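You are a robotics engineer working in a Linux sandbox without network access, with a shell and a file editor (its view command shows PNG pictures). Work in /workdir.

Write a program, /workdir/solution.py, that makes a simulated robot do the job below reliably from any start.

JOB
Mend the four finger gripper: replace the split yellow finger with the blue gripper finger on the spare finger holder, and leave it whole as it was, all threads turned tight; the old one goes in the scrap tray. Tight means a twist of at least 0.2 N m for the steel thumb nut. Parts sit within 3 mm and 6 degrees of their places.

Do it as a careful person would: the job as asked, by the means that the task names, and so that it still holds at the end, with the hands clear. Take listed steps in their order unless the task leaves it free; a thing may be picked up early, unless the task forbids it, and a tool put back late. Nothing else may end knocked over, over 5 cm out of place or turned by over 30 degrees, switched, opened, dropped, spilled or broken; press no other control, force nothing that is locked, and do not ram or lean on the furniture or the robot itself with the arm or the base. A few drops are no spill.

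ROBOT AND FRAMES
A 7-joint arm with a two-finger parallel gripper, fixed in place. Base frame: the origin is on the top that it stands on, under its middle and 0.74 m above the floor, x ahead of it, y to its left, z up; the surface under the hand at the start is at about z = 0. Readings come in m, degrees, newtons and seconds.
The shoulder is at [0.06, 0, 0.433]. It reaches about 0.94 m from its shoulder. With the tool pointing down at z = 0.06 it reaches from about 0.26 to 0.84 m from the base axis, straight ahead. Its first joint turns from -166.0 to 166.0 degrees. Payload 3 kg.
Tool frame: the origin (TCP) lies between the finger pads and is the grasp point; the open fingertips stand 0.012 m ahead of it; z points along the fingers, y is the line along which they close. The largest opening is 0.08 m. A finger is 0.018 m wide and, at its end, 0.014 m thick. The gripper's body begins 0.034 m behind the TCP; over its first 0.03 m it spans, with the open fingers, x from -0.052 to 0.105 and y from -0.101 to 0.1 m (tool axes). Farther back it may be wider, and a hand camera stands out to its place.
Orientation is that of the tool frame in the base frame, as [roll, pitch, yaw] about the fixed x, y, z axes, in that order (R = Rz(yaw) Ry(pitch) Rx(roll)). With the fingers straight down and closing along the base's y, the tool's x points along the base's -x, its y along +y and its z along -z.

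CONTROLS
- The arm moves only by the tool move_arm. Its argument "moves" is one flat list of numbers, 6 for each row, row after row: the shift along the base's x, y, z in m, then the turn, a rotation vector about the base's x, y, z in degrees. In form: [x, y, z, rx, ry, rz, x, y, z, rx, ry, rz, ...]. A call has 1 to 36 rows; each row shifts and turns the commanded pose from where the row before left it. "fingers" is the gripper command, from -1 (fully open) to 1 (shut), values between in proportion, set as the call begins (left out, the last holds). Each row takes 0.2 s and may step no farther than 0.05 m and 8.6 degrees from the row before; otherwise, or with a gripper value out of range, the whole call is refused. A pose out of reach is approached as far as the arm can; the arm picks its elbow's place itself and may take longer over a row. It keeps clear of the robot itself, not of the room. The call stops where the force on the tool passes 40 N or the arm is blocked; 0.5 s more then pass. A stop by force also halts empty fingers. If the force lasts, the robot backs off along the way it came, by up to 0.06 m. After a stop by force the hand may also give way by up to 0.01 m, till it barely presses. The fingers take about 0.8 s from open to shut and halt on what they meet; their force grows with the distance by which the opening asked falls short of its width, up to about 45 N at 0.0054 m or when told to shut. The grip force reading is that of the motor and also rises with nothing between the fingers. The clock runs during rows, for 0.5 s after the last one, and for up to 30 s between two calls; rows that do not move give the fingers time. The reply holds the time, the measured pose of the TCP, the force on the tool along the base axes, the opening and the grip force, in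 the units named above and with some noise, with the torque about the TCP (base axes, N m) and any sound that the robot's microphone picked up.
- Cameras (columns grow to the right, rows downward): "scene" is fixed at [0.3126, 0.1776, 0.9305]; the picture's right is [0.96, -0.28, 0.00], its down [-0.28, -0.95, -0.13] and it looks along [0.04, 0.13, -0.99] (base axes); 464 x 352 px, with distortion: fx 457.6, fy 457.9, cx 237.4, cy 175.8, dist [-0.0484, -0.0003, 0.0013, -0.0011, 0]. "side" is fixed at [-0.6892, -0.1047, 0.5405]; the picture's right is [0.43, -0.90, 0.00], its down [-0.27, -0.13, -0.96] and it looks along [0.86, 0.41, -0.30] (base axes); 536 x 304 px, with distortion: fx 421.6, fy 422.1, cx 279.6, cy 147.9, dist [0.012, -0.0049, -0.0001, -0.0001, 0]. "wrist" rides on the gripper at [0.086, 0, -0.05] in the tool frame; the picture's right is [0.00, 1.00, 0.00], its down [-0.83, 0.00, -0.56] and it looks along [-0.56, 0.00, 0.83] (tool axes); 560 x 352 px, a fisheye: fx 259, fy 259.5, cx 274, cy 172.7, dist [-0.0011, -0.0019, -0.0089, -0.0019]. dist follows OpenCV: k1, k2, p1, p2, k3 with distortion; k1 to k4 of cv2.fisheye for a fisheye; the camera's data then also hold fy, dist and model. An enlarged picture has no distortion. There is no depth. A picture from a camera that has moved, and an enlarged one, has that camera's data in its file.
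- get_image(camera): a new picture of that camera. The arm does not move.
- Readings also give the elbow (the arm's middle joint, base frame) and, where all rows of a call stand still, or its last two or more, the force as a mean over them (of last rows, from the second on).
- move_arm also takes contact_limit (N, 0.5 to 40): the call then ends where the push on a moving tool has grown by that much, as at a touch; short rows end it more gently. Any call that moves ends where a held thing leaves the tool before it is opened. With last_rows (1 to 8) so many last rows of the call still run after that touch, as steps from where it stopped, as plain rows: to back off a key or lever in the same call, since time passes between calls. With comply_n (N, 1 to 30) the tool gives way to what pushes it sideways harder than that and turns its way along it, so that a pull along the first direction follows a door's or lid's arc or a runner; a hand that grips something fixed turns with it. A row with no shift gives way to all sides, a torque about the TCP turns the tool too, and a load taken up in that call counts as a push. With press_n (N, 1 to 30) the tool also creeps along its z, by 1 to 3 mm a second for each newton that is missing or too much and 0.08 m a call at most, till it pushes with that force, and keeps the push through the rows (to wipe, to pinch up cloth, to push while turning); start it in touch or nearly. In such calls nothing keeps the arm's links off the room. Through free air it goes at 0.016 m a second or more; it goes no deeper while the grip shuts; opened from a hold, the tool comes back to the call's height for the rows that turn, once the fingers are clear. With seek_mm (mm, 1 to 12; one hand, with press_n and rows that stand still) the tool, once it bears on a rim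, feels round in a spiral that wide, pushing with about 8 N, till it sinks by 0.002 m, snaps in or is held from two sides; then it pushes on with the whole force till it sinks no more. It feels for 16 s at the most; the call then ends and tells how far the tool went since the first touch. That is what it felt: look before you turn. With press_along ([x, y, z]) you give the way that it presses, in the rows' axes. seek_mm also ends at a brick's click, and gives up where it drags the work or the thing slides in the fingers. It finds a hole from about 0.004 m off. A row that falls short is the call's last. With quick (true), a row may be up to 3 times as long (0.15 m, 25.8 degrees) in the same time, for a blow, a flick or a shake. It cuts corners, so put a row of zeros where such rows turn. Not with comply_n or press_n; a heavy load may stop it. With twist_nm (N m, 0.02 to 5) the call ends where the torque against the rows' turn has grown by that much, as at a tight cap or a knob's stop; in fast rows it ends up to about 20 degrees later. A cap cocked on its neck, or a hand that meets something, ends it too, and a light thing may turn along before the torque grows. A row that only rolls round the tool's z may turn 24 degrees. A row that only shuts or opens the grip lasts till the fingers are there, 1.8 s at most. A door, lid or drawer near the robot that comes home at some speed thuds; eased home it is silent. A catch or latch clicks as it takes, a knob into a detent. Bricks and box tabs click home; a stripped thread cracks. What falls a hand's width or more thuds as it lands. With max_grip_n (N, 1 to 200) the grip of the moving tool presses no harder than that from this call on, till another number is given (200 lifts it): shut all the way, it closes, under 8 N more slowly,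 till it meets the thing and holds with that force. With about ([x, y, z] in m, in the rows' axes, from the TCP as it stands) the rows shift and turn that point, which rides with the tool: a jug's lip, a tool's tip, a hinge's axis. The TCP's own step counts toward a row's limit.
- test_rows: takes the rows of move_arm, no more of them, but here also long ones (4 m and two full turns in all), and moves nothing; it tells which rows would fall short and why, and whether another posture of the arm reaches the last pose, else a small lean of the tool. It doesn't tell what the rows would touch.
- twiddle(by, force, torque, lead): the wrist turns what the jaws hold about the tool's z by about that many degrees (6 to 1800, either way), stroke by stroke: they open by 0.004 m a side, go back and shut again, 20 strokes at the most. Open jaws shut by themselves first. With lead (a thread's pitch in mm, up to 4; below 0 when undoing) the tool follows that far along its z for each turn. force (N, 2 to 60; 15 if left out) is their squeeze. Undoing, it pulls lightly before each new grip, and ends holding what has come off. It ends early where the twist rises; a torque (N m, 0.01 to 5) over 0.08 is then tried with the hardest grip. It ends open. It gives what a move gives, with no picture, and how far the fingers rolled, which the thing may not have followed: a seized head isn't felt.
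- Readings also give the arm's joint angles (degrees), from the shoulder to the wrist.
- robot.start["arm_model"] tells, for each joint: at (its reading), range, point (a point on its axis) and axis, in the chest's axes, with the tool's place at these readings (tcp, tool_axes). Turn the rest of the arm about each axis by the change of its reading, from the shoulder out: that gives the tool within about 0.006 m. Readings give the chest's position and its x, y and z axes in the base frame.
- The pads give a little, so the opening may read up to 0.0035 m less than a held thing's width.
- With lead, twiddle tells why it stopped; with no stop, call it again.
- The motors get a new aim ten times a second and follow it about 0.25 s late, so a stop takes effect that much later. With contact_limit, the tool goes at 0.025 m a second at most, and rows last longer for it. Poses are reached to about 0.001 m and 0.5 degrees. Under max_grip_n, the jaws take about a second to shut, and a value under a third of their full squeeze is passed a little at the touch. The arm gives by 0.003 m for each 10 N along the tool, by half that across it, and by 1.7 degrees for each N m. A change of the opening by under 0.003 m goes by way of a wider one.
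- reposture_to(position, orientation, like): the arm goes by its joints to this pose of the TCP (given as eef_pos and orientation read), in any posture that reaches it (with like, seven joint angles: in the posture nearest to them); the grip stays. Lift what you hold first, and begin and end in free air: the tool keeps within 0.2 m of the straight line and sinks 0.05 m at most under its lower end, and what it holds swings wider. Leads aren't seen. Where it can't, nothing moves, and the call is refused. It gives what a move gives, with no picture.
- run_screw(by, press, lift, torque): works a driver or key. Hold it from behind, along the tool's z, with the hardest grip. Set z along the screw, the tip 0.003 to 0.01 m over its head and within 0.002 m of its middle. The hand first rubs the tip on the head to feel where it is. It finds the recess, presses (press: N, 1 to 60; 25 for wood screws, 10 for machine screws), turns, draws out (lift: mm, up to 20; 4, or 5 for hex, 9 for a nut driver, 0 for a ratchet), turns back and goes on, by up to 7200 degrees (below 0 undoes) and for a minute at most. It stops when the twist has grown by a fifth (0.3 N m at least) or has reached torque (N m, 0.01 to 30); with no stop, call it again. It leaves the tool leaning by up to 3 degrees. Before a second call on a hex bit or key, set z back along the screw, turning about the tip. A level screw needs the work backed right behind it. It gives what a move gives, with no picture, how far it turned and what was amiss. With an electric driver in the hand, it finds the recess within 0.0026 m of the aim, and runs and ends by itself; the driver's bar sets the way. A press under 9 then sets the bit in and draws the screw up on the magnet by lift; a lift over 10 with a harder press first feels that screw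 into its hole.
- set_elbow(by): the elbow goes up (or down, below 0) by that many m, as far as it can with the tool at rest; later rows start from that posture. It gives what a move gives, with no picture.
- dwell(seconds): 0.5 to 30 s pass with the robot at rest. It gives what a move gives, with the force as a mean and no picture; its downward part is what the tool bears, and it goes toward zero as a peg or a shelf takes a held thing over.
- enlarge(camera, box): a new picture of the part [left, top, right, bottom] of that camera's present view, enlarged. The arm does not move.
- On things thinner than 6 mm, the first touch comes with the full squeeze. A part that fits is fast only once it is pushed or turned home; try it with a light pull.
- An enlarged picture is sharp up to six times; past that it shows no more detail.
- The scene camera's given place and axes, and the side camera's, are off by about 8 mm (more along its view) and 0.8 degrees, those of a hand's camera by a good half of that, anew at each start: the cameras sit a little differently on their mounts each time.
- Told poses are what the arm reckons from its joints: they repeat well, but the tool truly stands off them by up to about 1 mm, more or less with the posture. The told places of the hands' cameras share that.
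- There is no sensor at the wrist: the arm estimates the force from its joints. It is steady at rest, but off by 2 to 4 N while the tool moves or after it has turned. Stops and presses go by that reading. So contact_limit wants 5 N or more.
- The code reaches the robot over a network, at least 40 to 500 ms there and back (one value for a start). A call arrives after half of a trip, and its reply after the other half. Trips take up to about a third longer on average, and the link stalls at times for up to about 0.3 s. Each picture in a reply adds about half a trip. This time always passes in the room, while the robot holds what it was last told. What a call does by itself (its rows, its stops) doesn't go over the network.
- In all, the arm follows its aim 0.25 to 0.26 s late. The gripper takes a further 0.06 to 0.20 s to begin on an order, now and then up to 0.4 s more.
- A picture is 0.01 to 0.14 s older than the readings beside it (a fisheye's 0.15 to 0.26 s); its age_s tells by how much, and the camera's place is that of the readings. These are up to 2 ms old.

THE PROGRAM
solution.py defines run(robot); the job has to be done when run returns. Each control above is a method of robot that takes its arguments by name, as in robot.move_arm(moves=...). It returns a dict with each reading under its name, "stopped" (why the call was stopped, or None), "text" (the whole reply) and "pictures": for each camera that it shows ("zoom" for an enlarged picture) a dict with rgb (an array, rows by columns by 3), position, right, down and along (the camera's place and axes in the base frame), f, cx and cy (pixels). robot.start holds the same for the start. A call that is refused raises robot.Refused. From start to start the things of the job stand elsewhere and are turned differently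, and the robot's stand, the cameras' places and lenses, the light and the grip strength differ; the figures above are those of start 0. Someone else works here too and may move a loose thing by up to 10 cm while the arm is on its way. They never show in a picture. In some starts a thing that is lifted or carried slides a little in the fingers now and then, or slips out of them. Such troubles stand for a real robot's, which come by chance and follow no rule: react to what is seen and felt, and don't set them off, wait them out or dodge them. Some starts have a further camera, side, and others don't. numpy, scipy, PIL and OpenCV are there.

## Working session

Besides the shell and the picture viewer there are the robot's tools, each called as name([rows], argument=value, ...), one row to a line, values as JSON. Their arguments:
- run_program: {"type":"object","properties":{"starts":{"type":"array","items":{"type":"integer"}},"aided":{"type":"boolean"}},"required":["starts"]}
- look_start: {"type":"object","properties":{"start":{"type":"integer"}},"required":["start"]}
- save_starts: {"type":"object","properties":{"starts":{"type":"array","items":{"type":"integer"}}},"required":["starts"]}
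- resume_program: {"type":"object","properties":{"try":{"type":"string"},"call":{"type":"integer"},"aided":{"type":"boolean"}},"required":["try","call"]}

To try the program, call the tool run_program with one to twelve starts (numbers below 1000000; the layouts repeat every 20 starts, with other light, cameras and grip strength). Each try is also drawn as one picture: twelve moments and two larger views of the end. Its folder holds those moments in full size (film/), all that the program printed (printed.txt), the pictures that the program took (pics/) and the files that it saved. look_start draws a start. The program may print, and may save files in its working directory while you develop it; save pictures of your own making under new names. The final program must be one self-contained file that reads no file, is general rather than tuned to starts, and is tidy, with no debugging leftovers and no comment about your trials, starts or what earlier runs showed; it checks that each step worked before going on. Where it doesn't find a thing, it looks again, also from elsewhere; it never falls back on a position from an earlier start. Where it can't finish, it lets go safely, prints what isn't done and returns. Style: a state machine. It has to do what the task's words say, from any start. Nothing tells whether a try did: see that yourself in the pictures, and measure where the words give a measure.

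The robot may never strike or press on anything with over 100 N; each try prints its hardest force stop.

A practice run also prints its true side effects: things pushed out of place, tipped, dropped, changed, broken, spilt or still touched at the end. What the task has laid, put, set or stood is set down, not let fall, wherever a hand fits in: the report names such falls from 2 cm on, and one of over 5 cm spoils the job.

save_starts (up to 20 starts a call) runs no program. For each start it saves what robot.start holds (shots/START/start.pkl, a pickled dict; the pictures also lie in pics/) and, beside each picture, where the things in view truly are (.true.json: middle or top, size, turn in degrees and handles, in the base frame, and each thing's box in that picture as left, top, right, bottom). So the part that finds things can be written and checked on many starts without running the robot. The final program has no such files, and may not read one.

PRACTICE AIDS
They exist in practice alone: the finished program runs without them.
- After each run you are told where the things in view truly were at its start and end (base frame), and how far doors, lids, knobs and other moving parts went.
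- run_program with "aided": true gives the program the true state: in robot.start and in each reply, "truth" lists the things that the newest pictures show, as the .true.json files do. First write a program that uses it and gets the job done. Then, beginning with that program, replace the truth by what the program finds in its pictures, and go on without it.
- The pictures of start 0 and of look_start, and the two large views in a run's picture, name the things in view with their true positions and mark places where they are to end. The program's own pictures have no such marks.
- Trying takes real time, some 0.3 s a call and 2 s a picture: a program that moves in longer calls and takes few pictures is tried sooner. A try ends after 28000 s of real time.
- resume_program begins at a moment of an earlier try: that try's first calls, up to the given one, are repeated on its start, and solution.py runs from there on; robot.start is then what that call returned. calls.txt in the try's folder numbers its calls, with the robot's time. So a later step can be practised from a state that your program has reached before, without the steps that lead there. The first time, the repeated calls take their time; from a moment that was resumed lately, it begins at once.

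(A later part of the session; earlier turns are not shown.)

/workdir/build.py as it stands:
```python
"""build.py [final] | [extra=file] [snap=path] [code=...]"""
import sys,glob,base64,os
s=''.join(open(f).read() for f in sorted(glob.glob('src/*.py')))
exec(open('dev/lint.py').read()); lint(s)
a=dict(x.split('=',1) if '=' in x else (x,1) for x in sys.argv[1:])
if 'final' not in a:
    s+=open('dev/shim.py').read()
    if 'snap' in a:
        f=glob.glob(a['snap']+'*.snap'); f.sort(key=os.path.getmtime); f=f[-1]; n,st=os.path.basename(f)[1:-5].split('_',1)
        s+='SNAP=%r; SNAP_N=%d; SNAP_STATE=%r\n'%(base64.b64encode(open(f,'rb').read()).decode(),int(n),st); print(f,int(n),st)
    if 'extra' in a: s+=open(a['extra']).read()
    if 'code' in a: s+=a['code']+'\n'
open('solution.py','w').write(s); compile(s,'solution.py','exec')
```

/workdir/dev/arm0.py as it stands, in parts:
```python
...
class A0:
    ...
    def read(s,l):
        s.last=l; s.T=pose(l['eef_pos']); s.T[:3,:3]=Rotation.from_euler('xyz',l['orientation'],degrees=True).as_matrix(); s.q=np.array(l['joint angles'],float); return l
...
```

```bash
cd /workdir && python3 build.py final && cp solution.py final_B.py && rm -rf src_B && cp -r src src_B && python3 -c "import ast;ast.parse(open('solution.py').read())" && wc -l solution.py && grep -n "open(\|pickle\|truth" solution.py
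```

```text
unused names []
unused members []
longest line 148
2093 solution.py
```

run_program(starts=[563,570,551,552,553,554,555,556,557,558,560,561])

```text
start 563: the program ran to its end; ended at 1703 s after 910 calls; force stops 0; side effects: none; picture: runs/056_start563/film.png
truly, at the start (base frame, m): blue gripper finger middle [0.332, 0.247, 0.115], turned 135.0 degrees; blue gripper finger middle [0.342, 0.106, 0.049], turned 106.0 degrees; blue gripper finger middle [0.368, 0.212, 0.115], turned -45.0 degrees; blue gripper finger middle [0.339, 0.184, 0.115], turned -45.0 degrees; retainer plate middle [0.336, 0.216, 0.076], turned -135.0 degrees; red spacer middle [0.384, 0.264, 0.085], turned -135.0 degrees; red spacer middle [0.288, 0.168, 0.085], turned -135.0 degrees; steel thumb nut middle [0.384, 0.264, 0.097], turned -135.0 degrees; steel thumb nut middle [0.288, 0.168, 0.097], turned -135.0 degrees; split yellow finger middle [0.304, 0.219, 0.115], turned 135.0 degrees; mend scrap top [0.555, 0.407, 0.004], turned -135.0 degrees; scrap tray middle [0.555, 0.407, 0.015], turned -135.0 degrees; gripper leaflet middle [0.527, 0.063, 0.133], turned -134.0 degrees
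truly, at the end (base frame, m): blue gripper finger middle [0.333, 0.247, 0.115], turned 135.0 degrees; blue gripper finger middle [0.304, 0.219, 0.115], turned 135.0 degrees; blue gripper finger middle [0.368, 0.212, 0.115], turned -45.0 degrees; blue gripper finger middle [0.34, 0.184, 0.115], turned -45.0 degrees; retainer plate middle [0.336, 0.215, 0.076], turned -135.0 degrees; red spacer middle [0.384, 0.263, 0.085], turned -162.0 degrees; red spacer middle [0.288, 0.167, 0.085], turned -131.0 degrees; steel thumb nut middle [0.384, 0.264, 0.097], turned 168.0 degrees; steel thumb nut middle [0.288, 0.168, 0.097], turned 109.0 degrees; split yellow finger middle [0.555, 0.407, 0.053], turned 135.0 degrees; mend scrap top [0.555, 0.407, 0.004], turned -135.0 degrees; scrap tray middle [0.555, 0.407, 0.015], turned -135.0 degrees; stock carton middle [0.76, 0.216, 0.035], turned -138.0 degrees; gripper leaflet middle [0.527, 0.063, 0.133], turned -134.0 degrees; stock carton middle [0.804, 0.26, 0.025], turned -133.0 degrees; stock carton middle [0.848, 0.303, 0.03], turned -135.0 degrees
Done: the spare finger is in, both nuts are tight and the split finger is in the scrap tray.

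start 570: the program ran to its end; ended at 1812 s after 997 calls; force stops 0; side effects: none; picture: runs/056_start570/film.png
truly, at the start (base frame, m): blue gripper finger middle [0.332, 0.318, 0.115], turned 135.0 degrees; blue gripper finger middle [0.077, 0.275, 0.049], turned -93.0 degrees; blue gripper finger middle [0.368, 0.283, 0.115], turned -45.0 degrees; blue gripper finger middle [0.339, 0.255, 0.115], turned -45.0 degrees; retainer plate middle [0.336, 0.286, 0.076], turned -135.0 degrees; red spacer middle [0.384, 0.334, 0.085], turned -135.0 degrees; red spacer middle [0.288, 0.238, 0.085], turned -135.0 degrees; steel thumb nut middle [0.384, 0.334, 0.097], turned -135.0 degrees; steel thumb nut middle [0.288, 0.238, 0.097], turned -135.0 degrees; split yellow finger middle [0.304, 0.29, 0.115], turned 135.0 degrees; mend scrap top [0.477, 0.361, 0.004], turned 147.0 degrees; spare finger holder middle [0.095, 0.187, 0.007], turned -135.0 degrees
truly, at the end (base frame, m): blue gripper finger middle [0.333, 0.318, 0.115], turned 135.0 degrees; blue gripper finger middle [0.305, 0.29, 0.115], turned 135.0 degrees; blue gripper finger middle [0.368, 0.283, 0.115], turned -45.0 degrees; blue gripper finger middle [0.34, 0.254, 0.115], turned -45.0 degrees; retainer plate middle [0.336, 0.286, 0.076], turned -135.0 degrees; red spacer middle [0.289, 0.238, 0.085], turned -156.0 degrees; steel thumb nut middle [0.384, 0.334, 0.097], turned -123.0 degrees; steel thumb nut middle [0.288, 0.238, 0.097], turned -146.0 degrees; split yellow finger middle [0.479, 0.361, 0.053], turned 136.0 degrees; mend scrap top [0.477, 0.361, 0.004], turned 147.0 degrees; scrap tray middle [0.477, 0.361, 0.015], turned 147.0 degrees; gripper leaflet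 middle [0.522, 0.127, 0.133], turned -135.0 degrees; stock carton middle [0.76, 0.286, 0.035], turned -138.0 degrees; stock carton middle [0.804, 0.33, 0.025], turned -133.0 degrees
carry: the part slipped out of the jaws
reach: the far spacer is not seen where it was
Done: the spare finger is in, both nuts are tight and the split finger is in the scrap tray.

start 551: the program ran to its end; ended at 1915 s after 943 calls; force stops 0; side effects: none; picture: runs/056_start551/film.png
truly, at the start (base frame, m): blue gripper finger middle [0.332, 0.247, 0.115], turned 135.0 degrees; blue gripper finger middle [0.2, 0.291, 0.049], turned -169.0 degrees; blue gripper finger middle [0.368, 0.212, 0.115], turned -45.0 degrees; blue gripper finger middle [0.339, 0.184, 0.115], turned -45.0 degrees; retainer plate middle [0.336, 0.216, 0.076], turned -135.0 degrees; red spacer middle [0.384, 0.264, 0.085], turned -135.0 degrees; red spacer middle [0.288, 0.168, 0.085], turned -135.0 degrees; steel thumb nut middle [0.384, 0.264, 0.097], turned -135.0 degrees; steel thumb nut middle [0.288, 0.168, 0.097], turned -135.0 degrees; split yellow finger middle [0.304, 0.219, 0.115], turned 135.0 degrees; mend scrap top [0.555, 0.407, 0.004], turned -135.0 degrees; gripper leaflet middle [0.491, 0.031, 0.133], turned -136.0 degrees; stock carton middle [0.76, 0.216, 0.035], turned -138.0 degrees; stock carton middle [0.804, 0.26, 0.025], turned -133.0 degrees; scrap tray middle [0.555, 0.407, 0.015], turned -135.0 degrees
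truly, at the end (base frame, m): blue gripper finger middle [0.333, 0.247, 0.115], turned 135.0 degrees; blue gripper finger middle [0.305, 0.219, 0.115], turned 135.0 degrees; blue gripper finger middle [0.368, 0.212, 0.115], turned -45.0 degrees; blue gripper finger middle [0.34, 0.184, 0.115], turned -45.0 degrees; retainer plate middle [0.337, 0.216, 0.076], turned -135.0 degrees; red spacer middle [0.385, 0.263, 0.085], turned -136.0 degrees; red spacer middle [0.288, 0.167, 0.085], turned -136.0 degrees; steel thumb nut middle [0.384, 0.264, 0.097], turned 150.0 degrees; steel thumb nut middle [0.288, 0.168, 0.097], turned -138.0 degrees; split yellow finger middle [0.555, 0.407, 0.053], turned 135.0 degrees; mend scrap top [0.555, 0.406, 0.004], turned -135.0 degrees; scrap tray middle [0.555, 0.406, 0.015], turned -135.0 degrees; stock carton middle [0.76, 0.216, 0.035], turned -138.0 degrees; stock carton middle [0.804, 0.26, 0.025], turned -133.0 degrees; stock carton middle [0.848, 0.303, 0.03], turned -135.0 degrees; gripper leaflet middle [0.491, 0.031, 0.133], turned -136.0 degrees
Done: the spare finger is in, both nuts are tight and the split finger is in the scrap tray.

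start 552: the program ran to its end; ended at 1708 s after 965 calls; force stops 0; side effects: none; picture: runs/056_start552/film.png
truly, at the start (base frame, m): blue gripper finger middle [0.332, 0.247, 0.115], turned 135.0 degrees; blue gripper finger middle [0.29, 0.069, 0.049], turned -118.0 degrees; blue gripper finger middle [0.368, 0.212, 0.115], turned -45.0 degrees; blue gripper finger middle [0.339, 0.184, 0.115], turned -45.0 degrees; retainer plate middle [0.336, 0.216, 0.076], turned -135.0 degrees; red spacer middle [0.288, 0.168, 0.085], turned -135.0 degrees; steel thumb nut middle [0.384, 0.264, 0.097], turned -135.0 degrees; steel thumb nut middle [0.288, 0.168, 0.097], turned -135.0 degrees; split yellow finger middle [0.304, 0.219, 0.115], turned 135.0 degrees; mend scrap top [0.555, 0.407, 0.004], turned -135.0 degrees; gripper leaflet middle [0.506, 0.067, 0.133], turned -140.0 degrees; scrap tray middle [0.555, 0.407, 0.015], turned -135.0 degrees; stock carton middle [0.76, 0.216, 0.035], turned -138.0 degrees
truly, at the end (base frame, m): blue gripper finger middle [0.332, 0.247, 0.115], turned 135.0 degrees; blue gripper finger middle [0.304, 0.219, 0.115], turned 135.0 degrees; blue gripper finger middle [0.368, 0.212, 0.115], turned -45.0 degrees; blue gripper finger middle [0.34, 0.184, 0.115], turned -45.0 degrees; retainer plate middle [0.336, 0.215, 0.076], turned -135.0 degrees; red spacer middle [0.384, 0.264, 0.085], turned -171.0 degrees; red spacer middle [0.288, 0.167, 0.085], turned -136.0 degrees; steel thumb nut middle [0.384, 0.264, 0.098], turned 51.0 degrees; steel thumb nut middle [0.288, 0.168, 0.097], turned -137.0 degrees; split yellow finger middle [0.556, 0.407, 0.053], turned 135.0 degrees; mend scrap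 top [0.555, 0.406, 0.004], turned -135.0 degrees; scrap tray middle [0.555, 0.406, 0.015], turned -135.0 degrees; gripper leaflet middle [0.506, 0.067, 0.133], turned -140.0 degrees; stock carton middle [0.76, 0.216, 0.035], turned -138.0 degrees; stock carton middle [0.804, 0.26, 0.025], turned -133.0 degrees; stock carton middle [0.848, 0.303, 0.03], turned -135.0 degrees
Done: the spare finger is in, both nuts are tight and the split finger is in the scrap tray.

start 553: the program ran to its end; ended at 1802 s after 1023 calls; force stops 0; side effects: none; picture: runs/056_start553/film.png
truly, at the start (base frame, m): blue gripper finger middle [0.332, 0.318, 0.115], turned 135.0 degrees; blue gripper finger middle [0.18, 0.209, 0.049], turned 23.0 degrees; blue gripper finger middle [0.368, 0.283, 0.115], turned -45.0 degrees; blue gripper finger middle [0.339, 0.255, 0.115], turned -45.0 degrees; retainer plate middle [0.336, 0.286, 0.076], turned -135.0 degrees; red spacer middle [0.384, 0.334, 0.085], turned -135.0 degrees; red spacer middle [0.288, 0.238, 0.085], turned -135.0 degrees; steel thumb nut middle [0.384, 0.334, 0.097], turned -135.0 degrees; steel thumb nut middle [0.288, 0.238, 0.097], turned -135.0 degrees; split yellow finger middle [0.304, 0.29, 0.115], turned 135.0 degrees; mend scrap top [0.555, 0.477, 0.004], turned -135.0 degrees; gripper leaflet middle [0.447, 0.152, 0.133], turned -138.0 degrees; spare finger holder middle [0.095, 0.187, 0.007], turned -135.0 degrees
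truly, at the end (base frame, m): blue gripper finger middle [0.332, 0.318, 0.115], turned 135.0 degrees; blue gripper finger middle [0.304, 0.29, 0.115], turned -45.0 degrees; blue gripper finger middle [0.368, 0.283, 0.115], turned -45.0 degrees; blue gripper finger middle [0.339, 0.255, 0.115], turned -45.0 degrees; retainer plate middle [0.337, 0.286, 0.076], turned -135.0 degrees; red spacer middle [0.384, 0.334, 0.085], turned -137.0 degrees; red spacer middle [0.288, 0.238, 0.085], turned 142.0 degrees; steel thumb nut middle [0.384, 0.334, 0.097], turned -96.0 degrees; steel thumb nut middle [0.288, 0.238, 0.097], turned -136.0 degrees; split yellow finger middle [0.557, 0.478, 0.053], turned 135.0 degrees; mend scrap top [0.555, 0.478, 0.004], turned -135.0 degrees; scrap tray middle [0.555, 0.478, 0.015], turned -135.0 degrees; gripper leaflet middle [0.447, 0.152, 0.133], turned -138.0 degrees; stock carton middle [0.76, 0.286, 0.035], turned -138.0 degrees; stock carton middle [0.804, 0.33, 0.025], turned -133.0 degrees; stock carton middle [0.848, 0.374, 0.03], turned -135.0 degrees
Done: the spare finger is in, both nuts are tight and the split finger is in the scrap tray.

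start 554: the program ran to its end; ended at 2019 s after 942 calls; force stops 0; side effects: none; picture: runs/056_start554/film.png
truly, at the start (base frame, m): blue gripper finger middle [0.332, 0.247, 0.115], turned 135.0 degrees; blue gripper finger middle [0.274, 0.358, 0.049], turned -47.0 degrees; blue gripper finger middle [0.368, 0.212, 0.115], turned -45.0 degrees; blue gripper finger middle [0.339, 0.184, 0.115], turned -45.0 degrees; retainer plate middle [0.336, 0.216, 0.076], turned -135.0 degrees; red spacer middle [0.384, 0.264, 0.085], turned -135.0 degrees; red spacer middle [0.288, 0.168, 0.085], turned -135.0 degrees; steel thumb nut middle [0.384, 0.264, 0.097], turned -135.0 degrees; steel thumb nut middle [0.288, 0.168, 0.097], turned -135.0 degrees; split yellow finger middle [0.304, 0.219, 0.115], turned 135.0 degrees; mend scrap top [0.555, 0.407, 0.004], turned -135.0 degrees; scrap tray middle [0.555, 0.407, 0.015], turned -135.0 degrees
truly, at the end (base frame, m): blue gripper finger middle [0.332, 0.248, 0.115], turned 135.0 degrees; blue gripper finger middle [0.304, 0.219, 0.115], turned 135.0 degrees; blue gripper finger middle [0.368, 0.212, 0.115], turned -45.0 degrees; blue gripper finger middle [0.34, 0.184, 0.115], turned -45.0 degrees; retainer plate middle [0.336, 0.215, 0.076], turned -135.0 degrees; red spacer middle [0.385, 0.263, 0.085], turned -94.0 degrees; red spacer middle [0.288, 0.167, 0.085], turned -135.0 degrees; steel thumb nut middle [0.384, 0.264, 0.097], turned 149.0 degrees; steel thumb nut middle [0.288, 0.168, 0.097], turned -128.0 degrees; split yellow finger middle [0.555, 0.408, 0.053], turned 135.0 degrees; mend scrap top [0.555, 0.407, 0.004], turned -135.0 degrees; scrap tray middle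 [0.555, 0.407, 0.015], turned -135.0 degrees; stock carton middle [0.76, 0.216, 0.035], turned -138.0 degrees; stock carton middle [0.804, 0.26, 0.025], turned -133.0 degrees; gripper leaflet middle [0.464, 0.038, 0.133], turned -136.0 degrees; stock carton middle [0.848, 0.303, 0.03], turned -135.0 degrees
Done: the spare finger is in, both nuts are tight and the split finger is in the scrap tray.

start 555: the program ran to its end; ended at 1776 s after 882 calls; force stops 0; side effects: none; picture: runs/056_start555/film.png
truly, at the start (base frame, m): blue gripper finger middle [0.368, 0.354, 0.115], turned 135.0 degrees; blue gripper finger middle [0.201, 0.307, 0.049], turned 93.0 degrees; blue gripper finger middle [0.403, 0.318, 0.115], turned -45.0 degrees; blue gripper finger middle [0.375, 0.29, 0.115], turned -45.0 degrees; retainer plate middle [0.371, 0.322, 0.076], turned -135.0 degrees; red spacer middle [0.419, 0.37, 0.085], turned -135.0 degrees; red spacer middle [0.323, 0.274, 0.085], turned -135.0 degrees; steel thumb nut middle [0.419, 0.37, 0.097], turned -135.0 degrees; steel thumb nut middle [0.323, 0.274, 0.097], turned -135.0 degrees; split yellow finger middle [0.339, 0.325, 0.115], turned 135.0 degrees; mend scrap top [0.59, 0.513, 0.004], turned -135.0 degrees; spare finger holder middle [0.131, 0.223, 0.007], turned -135.0 degrees
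truly, at the end (base frame, m): blue gripper finger middle [0.368, 0.353, 0.115], turned 135.0 degrees; blue gripper finger middle [0.339, 0.325, 0.115], turned 135.0 degrees; blue gripper finger middle [0.403, 0.318, 0.115], turned -45.0 degrees; blue gripper finger middle [0.375, 0.29, 0.115], turned -45.0 degrees; retainer plate middle [0.372, 0.321, 0.076], turned -135.0 degrees; red spacer middle [0.42, 0.369, 0.085], turned -161.0 degrees; red spacer middle [0.324, 0.274, 0.085], turned -102.0 degrees; steel thumb nut middle [0.419, 0.37, 0.097], turned 166.0 degrees; steel thumb nut middle [0.323, 0.274, 0.097], turned 140.0 degrees; split yellow finger middle [0.59, 0.513, 0.053], turned 135.0 degrees; mend scrap top [0.59, 0.513, 0.004], turned -135.0 degrees; scrap tray middle [0.59, 0.513, 0.015], turned -135.0 degrees; stock carton middle [0.795, 0.322, 0.035], turned -138.0 degrees; stock carton middle [0.839, 0.366, 0.025], turned -133.0 degrees; stock carton middle [0.883, 0.409, 0.03], turned -135.0 degrees; gripper leaflet middle [0.522, 0.139, 0.133], turned -139.0 degrees
Done: the spare finger is in, both nuts are tight and the split finger is in the scrap tray.

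start 556: the program ran to its end; ended at 2351 s after 1249 calls; force stops 0; side effects: none; picture: runs/056_start556/film.png
truly, at the start (base frame, m): blue gripper finger middle [0.332, 0.389, 0.115], turned 135.0 degrees; blue gripper finger middle [0.378, 0.283, 0.049], turned -26.0 degrees; blue gripper finger middle [0.368, 0.354, 0.115], turned -45.0 degrees; blue gripper finger middle [0.339, 0.325, 0.115], turned -45.0 degrees; retainer plate middle [0.336, 0.357, 0.076], turned -135.0 degrees; red spacer middle [0.384, 0.405, 0.085], turned -135.0 degrees; red spacer middle [0.288, 0.309, 0.085], turned -135.0 degrees; steel thumb nut middle [0.384, 0.405, 0.097], turned -135.0 degrees; steel thumb nut middle [0.288, 0.309, 0.097], turned -135.0 degrees; split yellow finger middle [0.304, 0.361, 0.115], turned 135.0 degrees; mend scrap top [0.555, 0.548, 0.004], turned -135.0 degrees; spare finger holder middle [0.095, 0.258, 0.007], turned -135.0 degrees
truly, at the end (base frame, m): blue gripper finger middle [0.332, 0.389, 0.115], turned 135.0 degrees; blue gripper finger middle [0.304, 0.36, 0.115], turned 135.0 degrees; blue gripper finger middle [0.368, 0.354, 0.115], turned -45.0 degrees; blue gripper finger middle [0.34, 0.325, 0.115], turned -45.0 degrees; retainer plate middle [0.337, 0.357, 0.076], turned -135.0 degrees; red spacer middle [0.385, 0.405, 0.085], turned -161.0 degrees; red spacer middle [0.288, 0.308, 0.085], turned -136.0 degrees; steel thumb nut middle [0.384, 0.405, 0.097], turned 175.0 degrees; steel thumb nut middle [0.288, 0.309, 0.097], turned -178.0 degrees; split yellow finger middle [0.557, 0.546, 0.053], turned 137.0 degrees; mend scrap top [0.555, 0.548, 0.004], turned -135.0 degrees; scrap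 tray middle [0.555, 0.548, 0.015], turned -135.0 degrees; stock carton middle [0.76, 0.357, 0.035], turned -138.0 degrees; gripper leaflet middle [0.488, 0.198, 0.133], turned -134.0 degrees; stock carton middle [0.804, 0.401, 0.025], turned -133.0 degrees; stock carton middle [0.848, 0.445, 0.03], turned -135.0 degrees
lift: the part slipped out of the jaws
lift: the near thumb nut does not come free
carry: the part slipped out of the jaws
release: the hand is caught
insert: the far spacer does not go in
Done: the spare finger is in, both nuts are tight and the split finger is in the scrap tray.

start 557: the program ran to its end; ended at 1739 s after 897 calls; force stops 1, the hardest at 40 N; side effects: none; picture: runs/056_start557/film.png
truly, at the start (base frame, m): blue gripper finger middle [0.368, 0.354, 0.115], turned 135.0 degrees; blue gripper finger middle [0.213, 0.343, 0.049], turned -17.0 degrees; blue gripper finger middle [0.403, 0.318, 0.115], turned -45.0 degrees; blue gripper finger middle [0.375, 0.29, 0.115], turned -45.0 degrees; retainer plate middle [0.371, 0.322, 0.076], turned -135.0 degrees; red spacer middle [0.419, 0.37, 0.085], turned -135.0 degrees; red spacer middle [0.323, 0.274, 0.085], turned -135.0 degrees; steel thumb nut middle [0.419, 0.37, 0.097], turned -135.0 degrees; steel thumb nut middle [0.323, 0.274, 0.097], turned -135.0 degrees; split yellow finger middle [0.339, 0.325, 0.115], turned 135.0 degrees; mend scrap top [0.59, 0.513, 0.004], turned -135.0 degrees; stock carton middle [0.371, -0.103, 0.03], turned -134.0 degrees; stock carton middle [0.327, -0.146, 0.035], turned -136.0 degrees; gripper leaflet middle [0.548, 0.166, 0.133], turned -130.0 degrees; stock carton middle [0.284, -0.19, 0.025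], turned -138.0 degrees; stock carton middle [0.24, -0.234, 0.03], turned -133.0 degrees
truly, at the end (base frame, m): blue gripper finger middle [0.368, 0.354, 0.115], turned 135.0 degrees; blue gripper finger middle [0.339, 0.325, 0.115], turned 135.0 degrees; blue gripper finger middle [0.403, 0.318, 0.115], turned -45.0 degrees; blue gripper finger middle [0.375, 0.29, 0.115], turned -45.0 degrees; retainer plate middle [0.372, 0.321, 0.076], turned -135.0 degrees; red spacer middle [0.42, 0.369, 0.085], turned -159.0 degrees; red spacer middle [0.324, 0.274, 0.085], turned -107.0 degrees; steel thumb nut middle [0.419, 0.37, 0.097], turned 167.0 degrees; steel thumb nut middle [0.323, 0.274, 0.097], turned 148.0 degrees; split yellow finger middle [0.591, 0.511, 0.053], turned 135.0 degrees; mend scrap top [0.59, 0.513, 0.004], turned -135.0 degrees; scrap tray middle [0.59, 0.513, 0.015], turned -135.0 degrees; stock carton middle [0.795, 0.322, 0.035], turned -138.0 degrees; stock carton middle [0.839, 0.366, 0.025], turned -133.0 degrees; gripper leaflet middle [0.548, 0.166, 0.133], turned -130.0 degrees; stock carton middle [0.883, 0.409, 0.03], turned -135.0 degrees
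release: stopped in row 1: the force on the tool passed its limit at 40 N (the readings are from after the stop); the commanded pose is now the measured one
Done: the spare finger is in, both nuts are tight and the split finger is in the scrap tray.

start 558: the program ran to its end; ended at 1738 s after 899 calls; force stops 0; side effects: none; picture: runs/056_start558/film.png
truly, at the start (base frame, m): blue gripper finger middle [0.332, 0.318, 0.115], turned 135.0 degrees; blue gripper finger middle [0.296, 0.415, 0.049], turned 74.0 degrees; blue gripper finger middle [0.368, 0.283, 0.115], turned -45.0 degrees; blue gripper finger middle [0.339, 0.255, 0.115], turned -45.0 degrees; retainer plate middle [0.336, 0.286, 0.076], turned -135.0 degrees; red spacer middle [0.384, 0.334, 0.085], turned -135.0 degrees; red spacer middle [0.288, 0.238, 0.085], turned -135.0 degrees; steel thumb nut middle [0.384, 0.334, 0.097], turned -135.0 degrees; steel thumb nut middle [0.288, 0.238, 0.097], turned -135.0 degrees; split yellow finger middle [0.304, 0.29, 0.115], turned 135.0 degrees; mend scrap top [0.555, 0.477, 0.004], turned -135.0 degrees; gripper leaflet middle [0.498, 0.156, 0.133], turned -137.0 degrees; stock carton middle [0.76, 0.286, 0.035], turned -138.0 degrees; scrap tray middle [0.555, 0.477, 0.015], turned -135.0 degrees; stock carton middle [0.804, 0.33, 0.025], turned -133.0 degrees
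truly, at the end (base frame, m): blue gripper finger middle [0.333, 0.318, 0.115], turned 135.0 degrees; blue gripper finger middle [0.305, 0.29, 0.115], turned 135.0 degrees; blue gripper finger middle [0.368, 0.283, 0.115], turned -45.0 degrees; blue gripper finger middle [0.34, 0.254, 0.115], turned -45.0 degrees; retainer plate middle [0.336, 0.286, 0.076], turned -135.0 degrees; red spacer middle [0.384, 0.334, 0.085], turned -135.0 degrees; red spacer middle [0.288, 0.238, 0.085], turned -136.0 degrees; steel thumb nut middle [0.384, 0.334, 0.097], turned 160.0 degrees; steel thumb nut middle [0.288, 0.238, 0.097], turned -133.0 degrees; split yellow finger middle [0.557, 0.478, 0.053], turned 135.0 degrees; mend scrap top [0.555, 0.477, 0.004], turned -135.0 degrees; scrap tray middle [0.555, 0.477, 0.015], turned -135.0 degrees; gripper leaflet middle [0.498, 0.156, 0.133], turned -137.0 degrees; stock carton middle [0.76, 0.286, 0.035], turned -138.0 degrees; stock carton middle [0.804, 0.33, 0.025], turned -133.0 degrees; stock carton middle [0.848, 0.374, 0.03], turned -135.0 degrees
Done: the spare finger is in, both nuts are tight and the split finger is in the scrap tray.

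start 560: the program ran to its end; ended at 1808 s after 982 calls; force stops 0; side effects: none; picture: runs/056_start560/film.png
truly, at the start (base frame, m): blue gripper finger middle [0.262, 0.318, 0.115], turned 135.0 degrees; blue gripper finger middle [0.244, 0.136, 0.049], turned -9.0 degrees; blue gripper finger middle [0.297, 0.283, 0.115], turned -45.0 degrees; blue gripper finger middle [0.269, 0.255, 0.115], turned -45.0 degrees; retainer plate middle [0.265, 0.286, 0.076], turned -135.0 degrees; red spacer middle [0.313, 0.334, 0.085], turned -135.0 degrees; red spacer middle [0.217, 0.238, 0.085], turned -135.0 degrees; steel thumb nut middle [0.313, 0.334, 0.097], turned -135.0 degrees; steel thumb nut middle [0.217, 0.238, 0.097], turned -135.0 degrees; split yellow finger middle [0.233, 0.29, 0.115], turned 135.0 degrees; mend scrap top [0.393, 0.389, 0.004], turned 142.0 degrees; gripper leaflet middle [0.464, 0.142, 0.133], turned -138.0 degrees; scrap tray middle [0.393, 0.389, 0.015], turned 142.0 degrees; stock carton middle [0.689, 0.286, 0.035], turned -138.0 degrees; stock carton middle [0.733, 0.33, 0.025], turned -133.0 degrees; stock carton middle [0.777, 0.374, 0.03], turned -135.0 degrees
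truly, at the end (base frame, m): blue gripper finger middle [0.262, 0.318, 0.115], turned 135.0 degrees; blue gripper finger middle [0.234, 0.29, 0.115], turned 134.0 degrees; blue gripper finger middle [0.297, 0.283, 0.115], turned -45.0 degrees; blue gripper finger middle [0.269, 0.254, 0.115], turned -45.0 degrees; retainer plate middle [0.266, 0.286, 0.076], turned -135.0 degrees; red spacer middle [0.314, 0.334, 0.085], turned -135.0 degrees; red spacer middle [0.218, 0.238, 0.085], turned 158.0 degrees; steel thumb nut middle [0.313, 0.334, 0.097], turned 175.0 degrees; steel thumb nut middle [0.217, 0.238, 0.097], turned 102.0 degrees; split yellow finger middle [0.394, 0.389, 0.053], turned 135.0 degrees; mend scrap top [0.393, 0.389, 0.004], turned 142.0 degrees; scrap tray middle [0.393, 0.389, 0.015], turned 142.0 degrees; gripper leaflet middle [0.464, 0.142, 0.133], turned -138.0 degrees; stock carton middle [0.689, 0.286, 0.035], turned -138.0 degrees; stock carton middle [0.733, 0.33, 0.025], turned -133.0 degrees
Done: the spare finger is in, both nuts are tight and the split finger is in the scrap tray.

start 561: the program ran to its end; ended at 1858 s after 991 calls; force stops 0; side effects: none; picture: runs/056_start561/film.png
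truly, at the start (base frame, m): blue gripper finger middle [0.332, 0.247, 0.115], turned 135.0 degrees; blue gripper finger middle [0.207, 0.304, 0.049], turned 178.0 degrees; blue gripper finger middle [0.368, 0.212, 0.115], turned -45.0 degrees; blue gripper finger middle [0.339, 0.184, 0.115], turned -45.0 degrees; retainer plate middle [0.336, 0.216, 0.076], turned -135.0 degrees; red spacer middle [0.384, 0.264, 0.085], turned -135.0 degrees; red spacer middle [0.288, 0.168, 0.085], turned -135.0 degrees; steel thumb nut middle [0.384, 0.264, 0.097], turned -135.0 degrees; steel thumb nut middle [0.288, 0.168, 0.097], turned -135.0 degrees; split yellow finger middle [0.304, 0.219, 0.115], turned 135.0 degrees; mend scrap top [0.555, 0.407, 0.004], turned -135.0 degrees; scrap tray middle [0.555, 0.407, 0.015], turned -135.0 degrees; gripper leaflet middle [0.481, 0.005, 0.133], turned -134.0 degrees; stock carton middle [0.76, 0.216, 0.035], turned -138.0 degrees; stock carton middle [0.804, 0.26, 0.025], turned -133.0 degrees
truly, at the end (base frame, m): blue gripper finger middle [0.332, 0.248, 0.115], turned 135.0 degrees; blue gripper finger middle [0.304, 0.219, 0.115], turned 135.0 degrees; blue gripper finger middle [0.368, 0.212, 0.115], turned -45.0 degrees; blue gripper finger middle [0.339, 0.184, 0.115], turned -45.0 degrees; retainer plate middle [0.337, 0.215, 0.076], turned -135.0 degrees; red spacer middle [0.384, 0.263, 0.085], turned -137.0 degrees; red spacer middle [0.288, 0.167, 0.085], turned -137.0 degrees; steel thumb nut middle [0.384, 0.264, 0.097], turned 168.0 degrees; steel thumb nut middle [0.288, 0.168, 0.097], turned -74.0 degrees; split yellow finger middle [0.558, 0.407, 0.053], turned 135.0 degrees; mend scrap top [0.555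, 0.406, 0.004], turned -135.0 degrees; scrap tray middle [0.555, 0.406, 0.015], turned -135.0 degrees; stock carton middle [0.76, 0.216, 0.035], turned -138.0 degrees; stock carton middle [0.804, 0.26, 0.025], turned -133.0 degrees; stock carton middle [0.848, 0.303, 0.03], turned -135.0 degrees; gripper leaflet middle [0.481, 0.005, 0.133], turned -134.0 degrees
reach: the retainer plate is not seen where it was
Done: the spare finger is in, both nuts are tight and the split finger is in the scrap tray.
```

```bash
cd /workdir && ls runs/056_start553 runs/056_start553/pics | head -30; ls runs/056_start553/pics | wc -l; head -5 runs/056_start553/calls.txt; cat dev/rp.py; cat mont.py
```

```text
runs/056_start553:
calls.txt
film
film.png
pics
printed.txt
solution.py

runs/056_start553/pics:
000_scene.json
000_scene.png
000_side.json
000_side.png
000_wrist.json
000_wrist.png
004_wrist.json
004_wrist.png
008_wrist.json
008_wrist.png
012_wrist.json
012_wrist.png
016_wrist.json
016_wrist.png
020_wrist.json
020_wrist.png
024_wrist.json
024_wrist.png
028_wrist.json
028_wrist.png
031_wrist.json
238
1 4.1 s move_arm
2 5.1 s dwell
3 5.3 s get_image
4 9.9 s move_arm
5 11.0 s dwell
# offline views from a final run's pictures
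exec(open('dev/ov.py').read())
import os
def PV(run,n,corr=SAME):
    f=glob.glob(f'{run}/pics/%03d_*.png'%n)[0]; d=json.load(open(f[:-4]+'.json')); d['rgb']=cv2.imread(f)[...,::-1].copy()
    if 'wrist' in f and 'model' not in d:
        s=json.load(open(sorted(glob.glob(f'{run}/pics/*_wrist.json'))[0])); d={**s,**d}
    v=View(d); v.frame=v.frame@corr; v.n=n; return v
def calib(run):
    ns=sorted(int(os.path.basename(f).split('_')[0]) for f in glob.glob(f'{run}/pics/*_wrist.png')); ns=[n for n in ns if n>0]
    first=PV(run,ns[0]); sc,base,split=find_gripper(first)
    views=[PV(run,n) for n in ns[5:9]]; told=views[-1].frame.copy()
    group=[(BODY,SAME)]+[(FINGER,slot_pose(s)) for s in SLOTS]+[(PLATE,pose((0,0,PLATE_Z)))]+[(sh,pose((*s,z))) for s in STUDS for sh,z in((SPACER,SPACER_Z),(NUT,NUT_Z))]
    base=reconcile(group,base,views); return base,inverse(told)@views[-1].frame,ns
import sys,cv2,numpy as np
def mont(files,cols,out,scale=1.0,labels=None):
    ims=[cv2.imread(f) if isinstance(f,str) else f for f in files]
    ims=[cv2.resize(i,None,fx=scale,fy=scale,interpolation=cv2.INTER_CUBIC if scale>1 else cv2.INTER_AREA) for i in ims]
    h=max(i.shape[0] for i in ims);w=max(i.shape[1] for i in ims)
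    rows=(len(ims)+cols-1)//cols
    M=np.zeros((rows*h,cols*w,3),np.uint8)
    for k,i in enumerate(ims):
        r,c=divmod(k,cols);M[r*h:r*h+i.shape[0],c*w:c*w+i.shape[1]]=i
        lab=labels[k] if labels else (files[k][-28:] if isinstance(files[k],str) else str(k))
        cv2.putText(M,lab,(c*w+3,r*h+12),0,0.4,(0,255,255),1)
    cv2.imwrite(out,M)
if __name__=='__main__':
    mont(sys.argv[4:],int(sys.argv[2]),sys.argv[1],float(sys.argv[3]))
```

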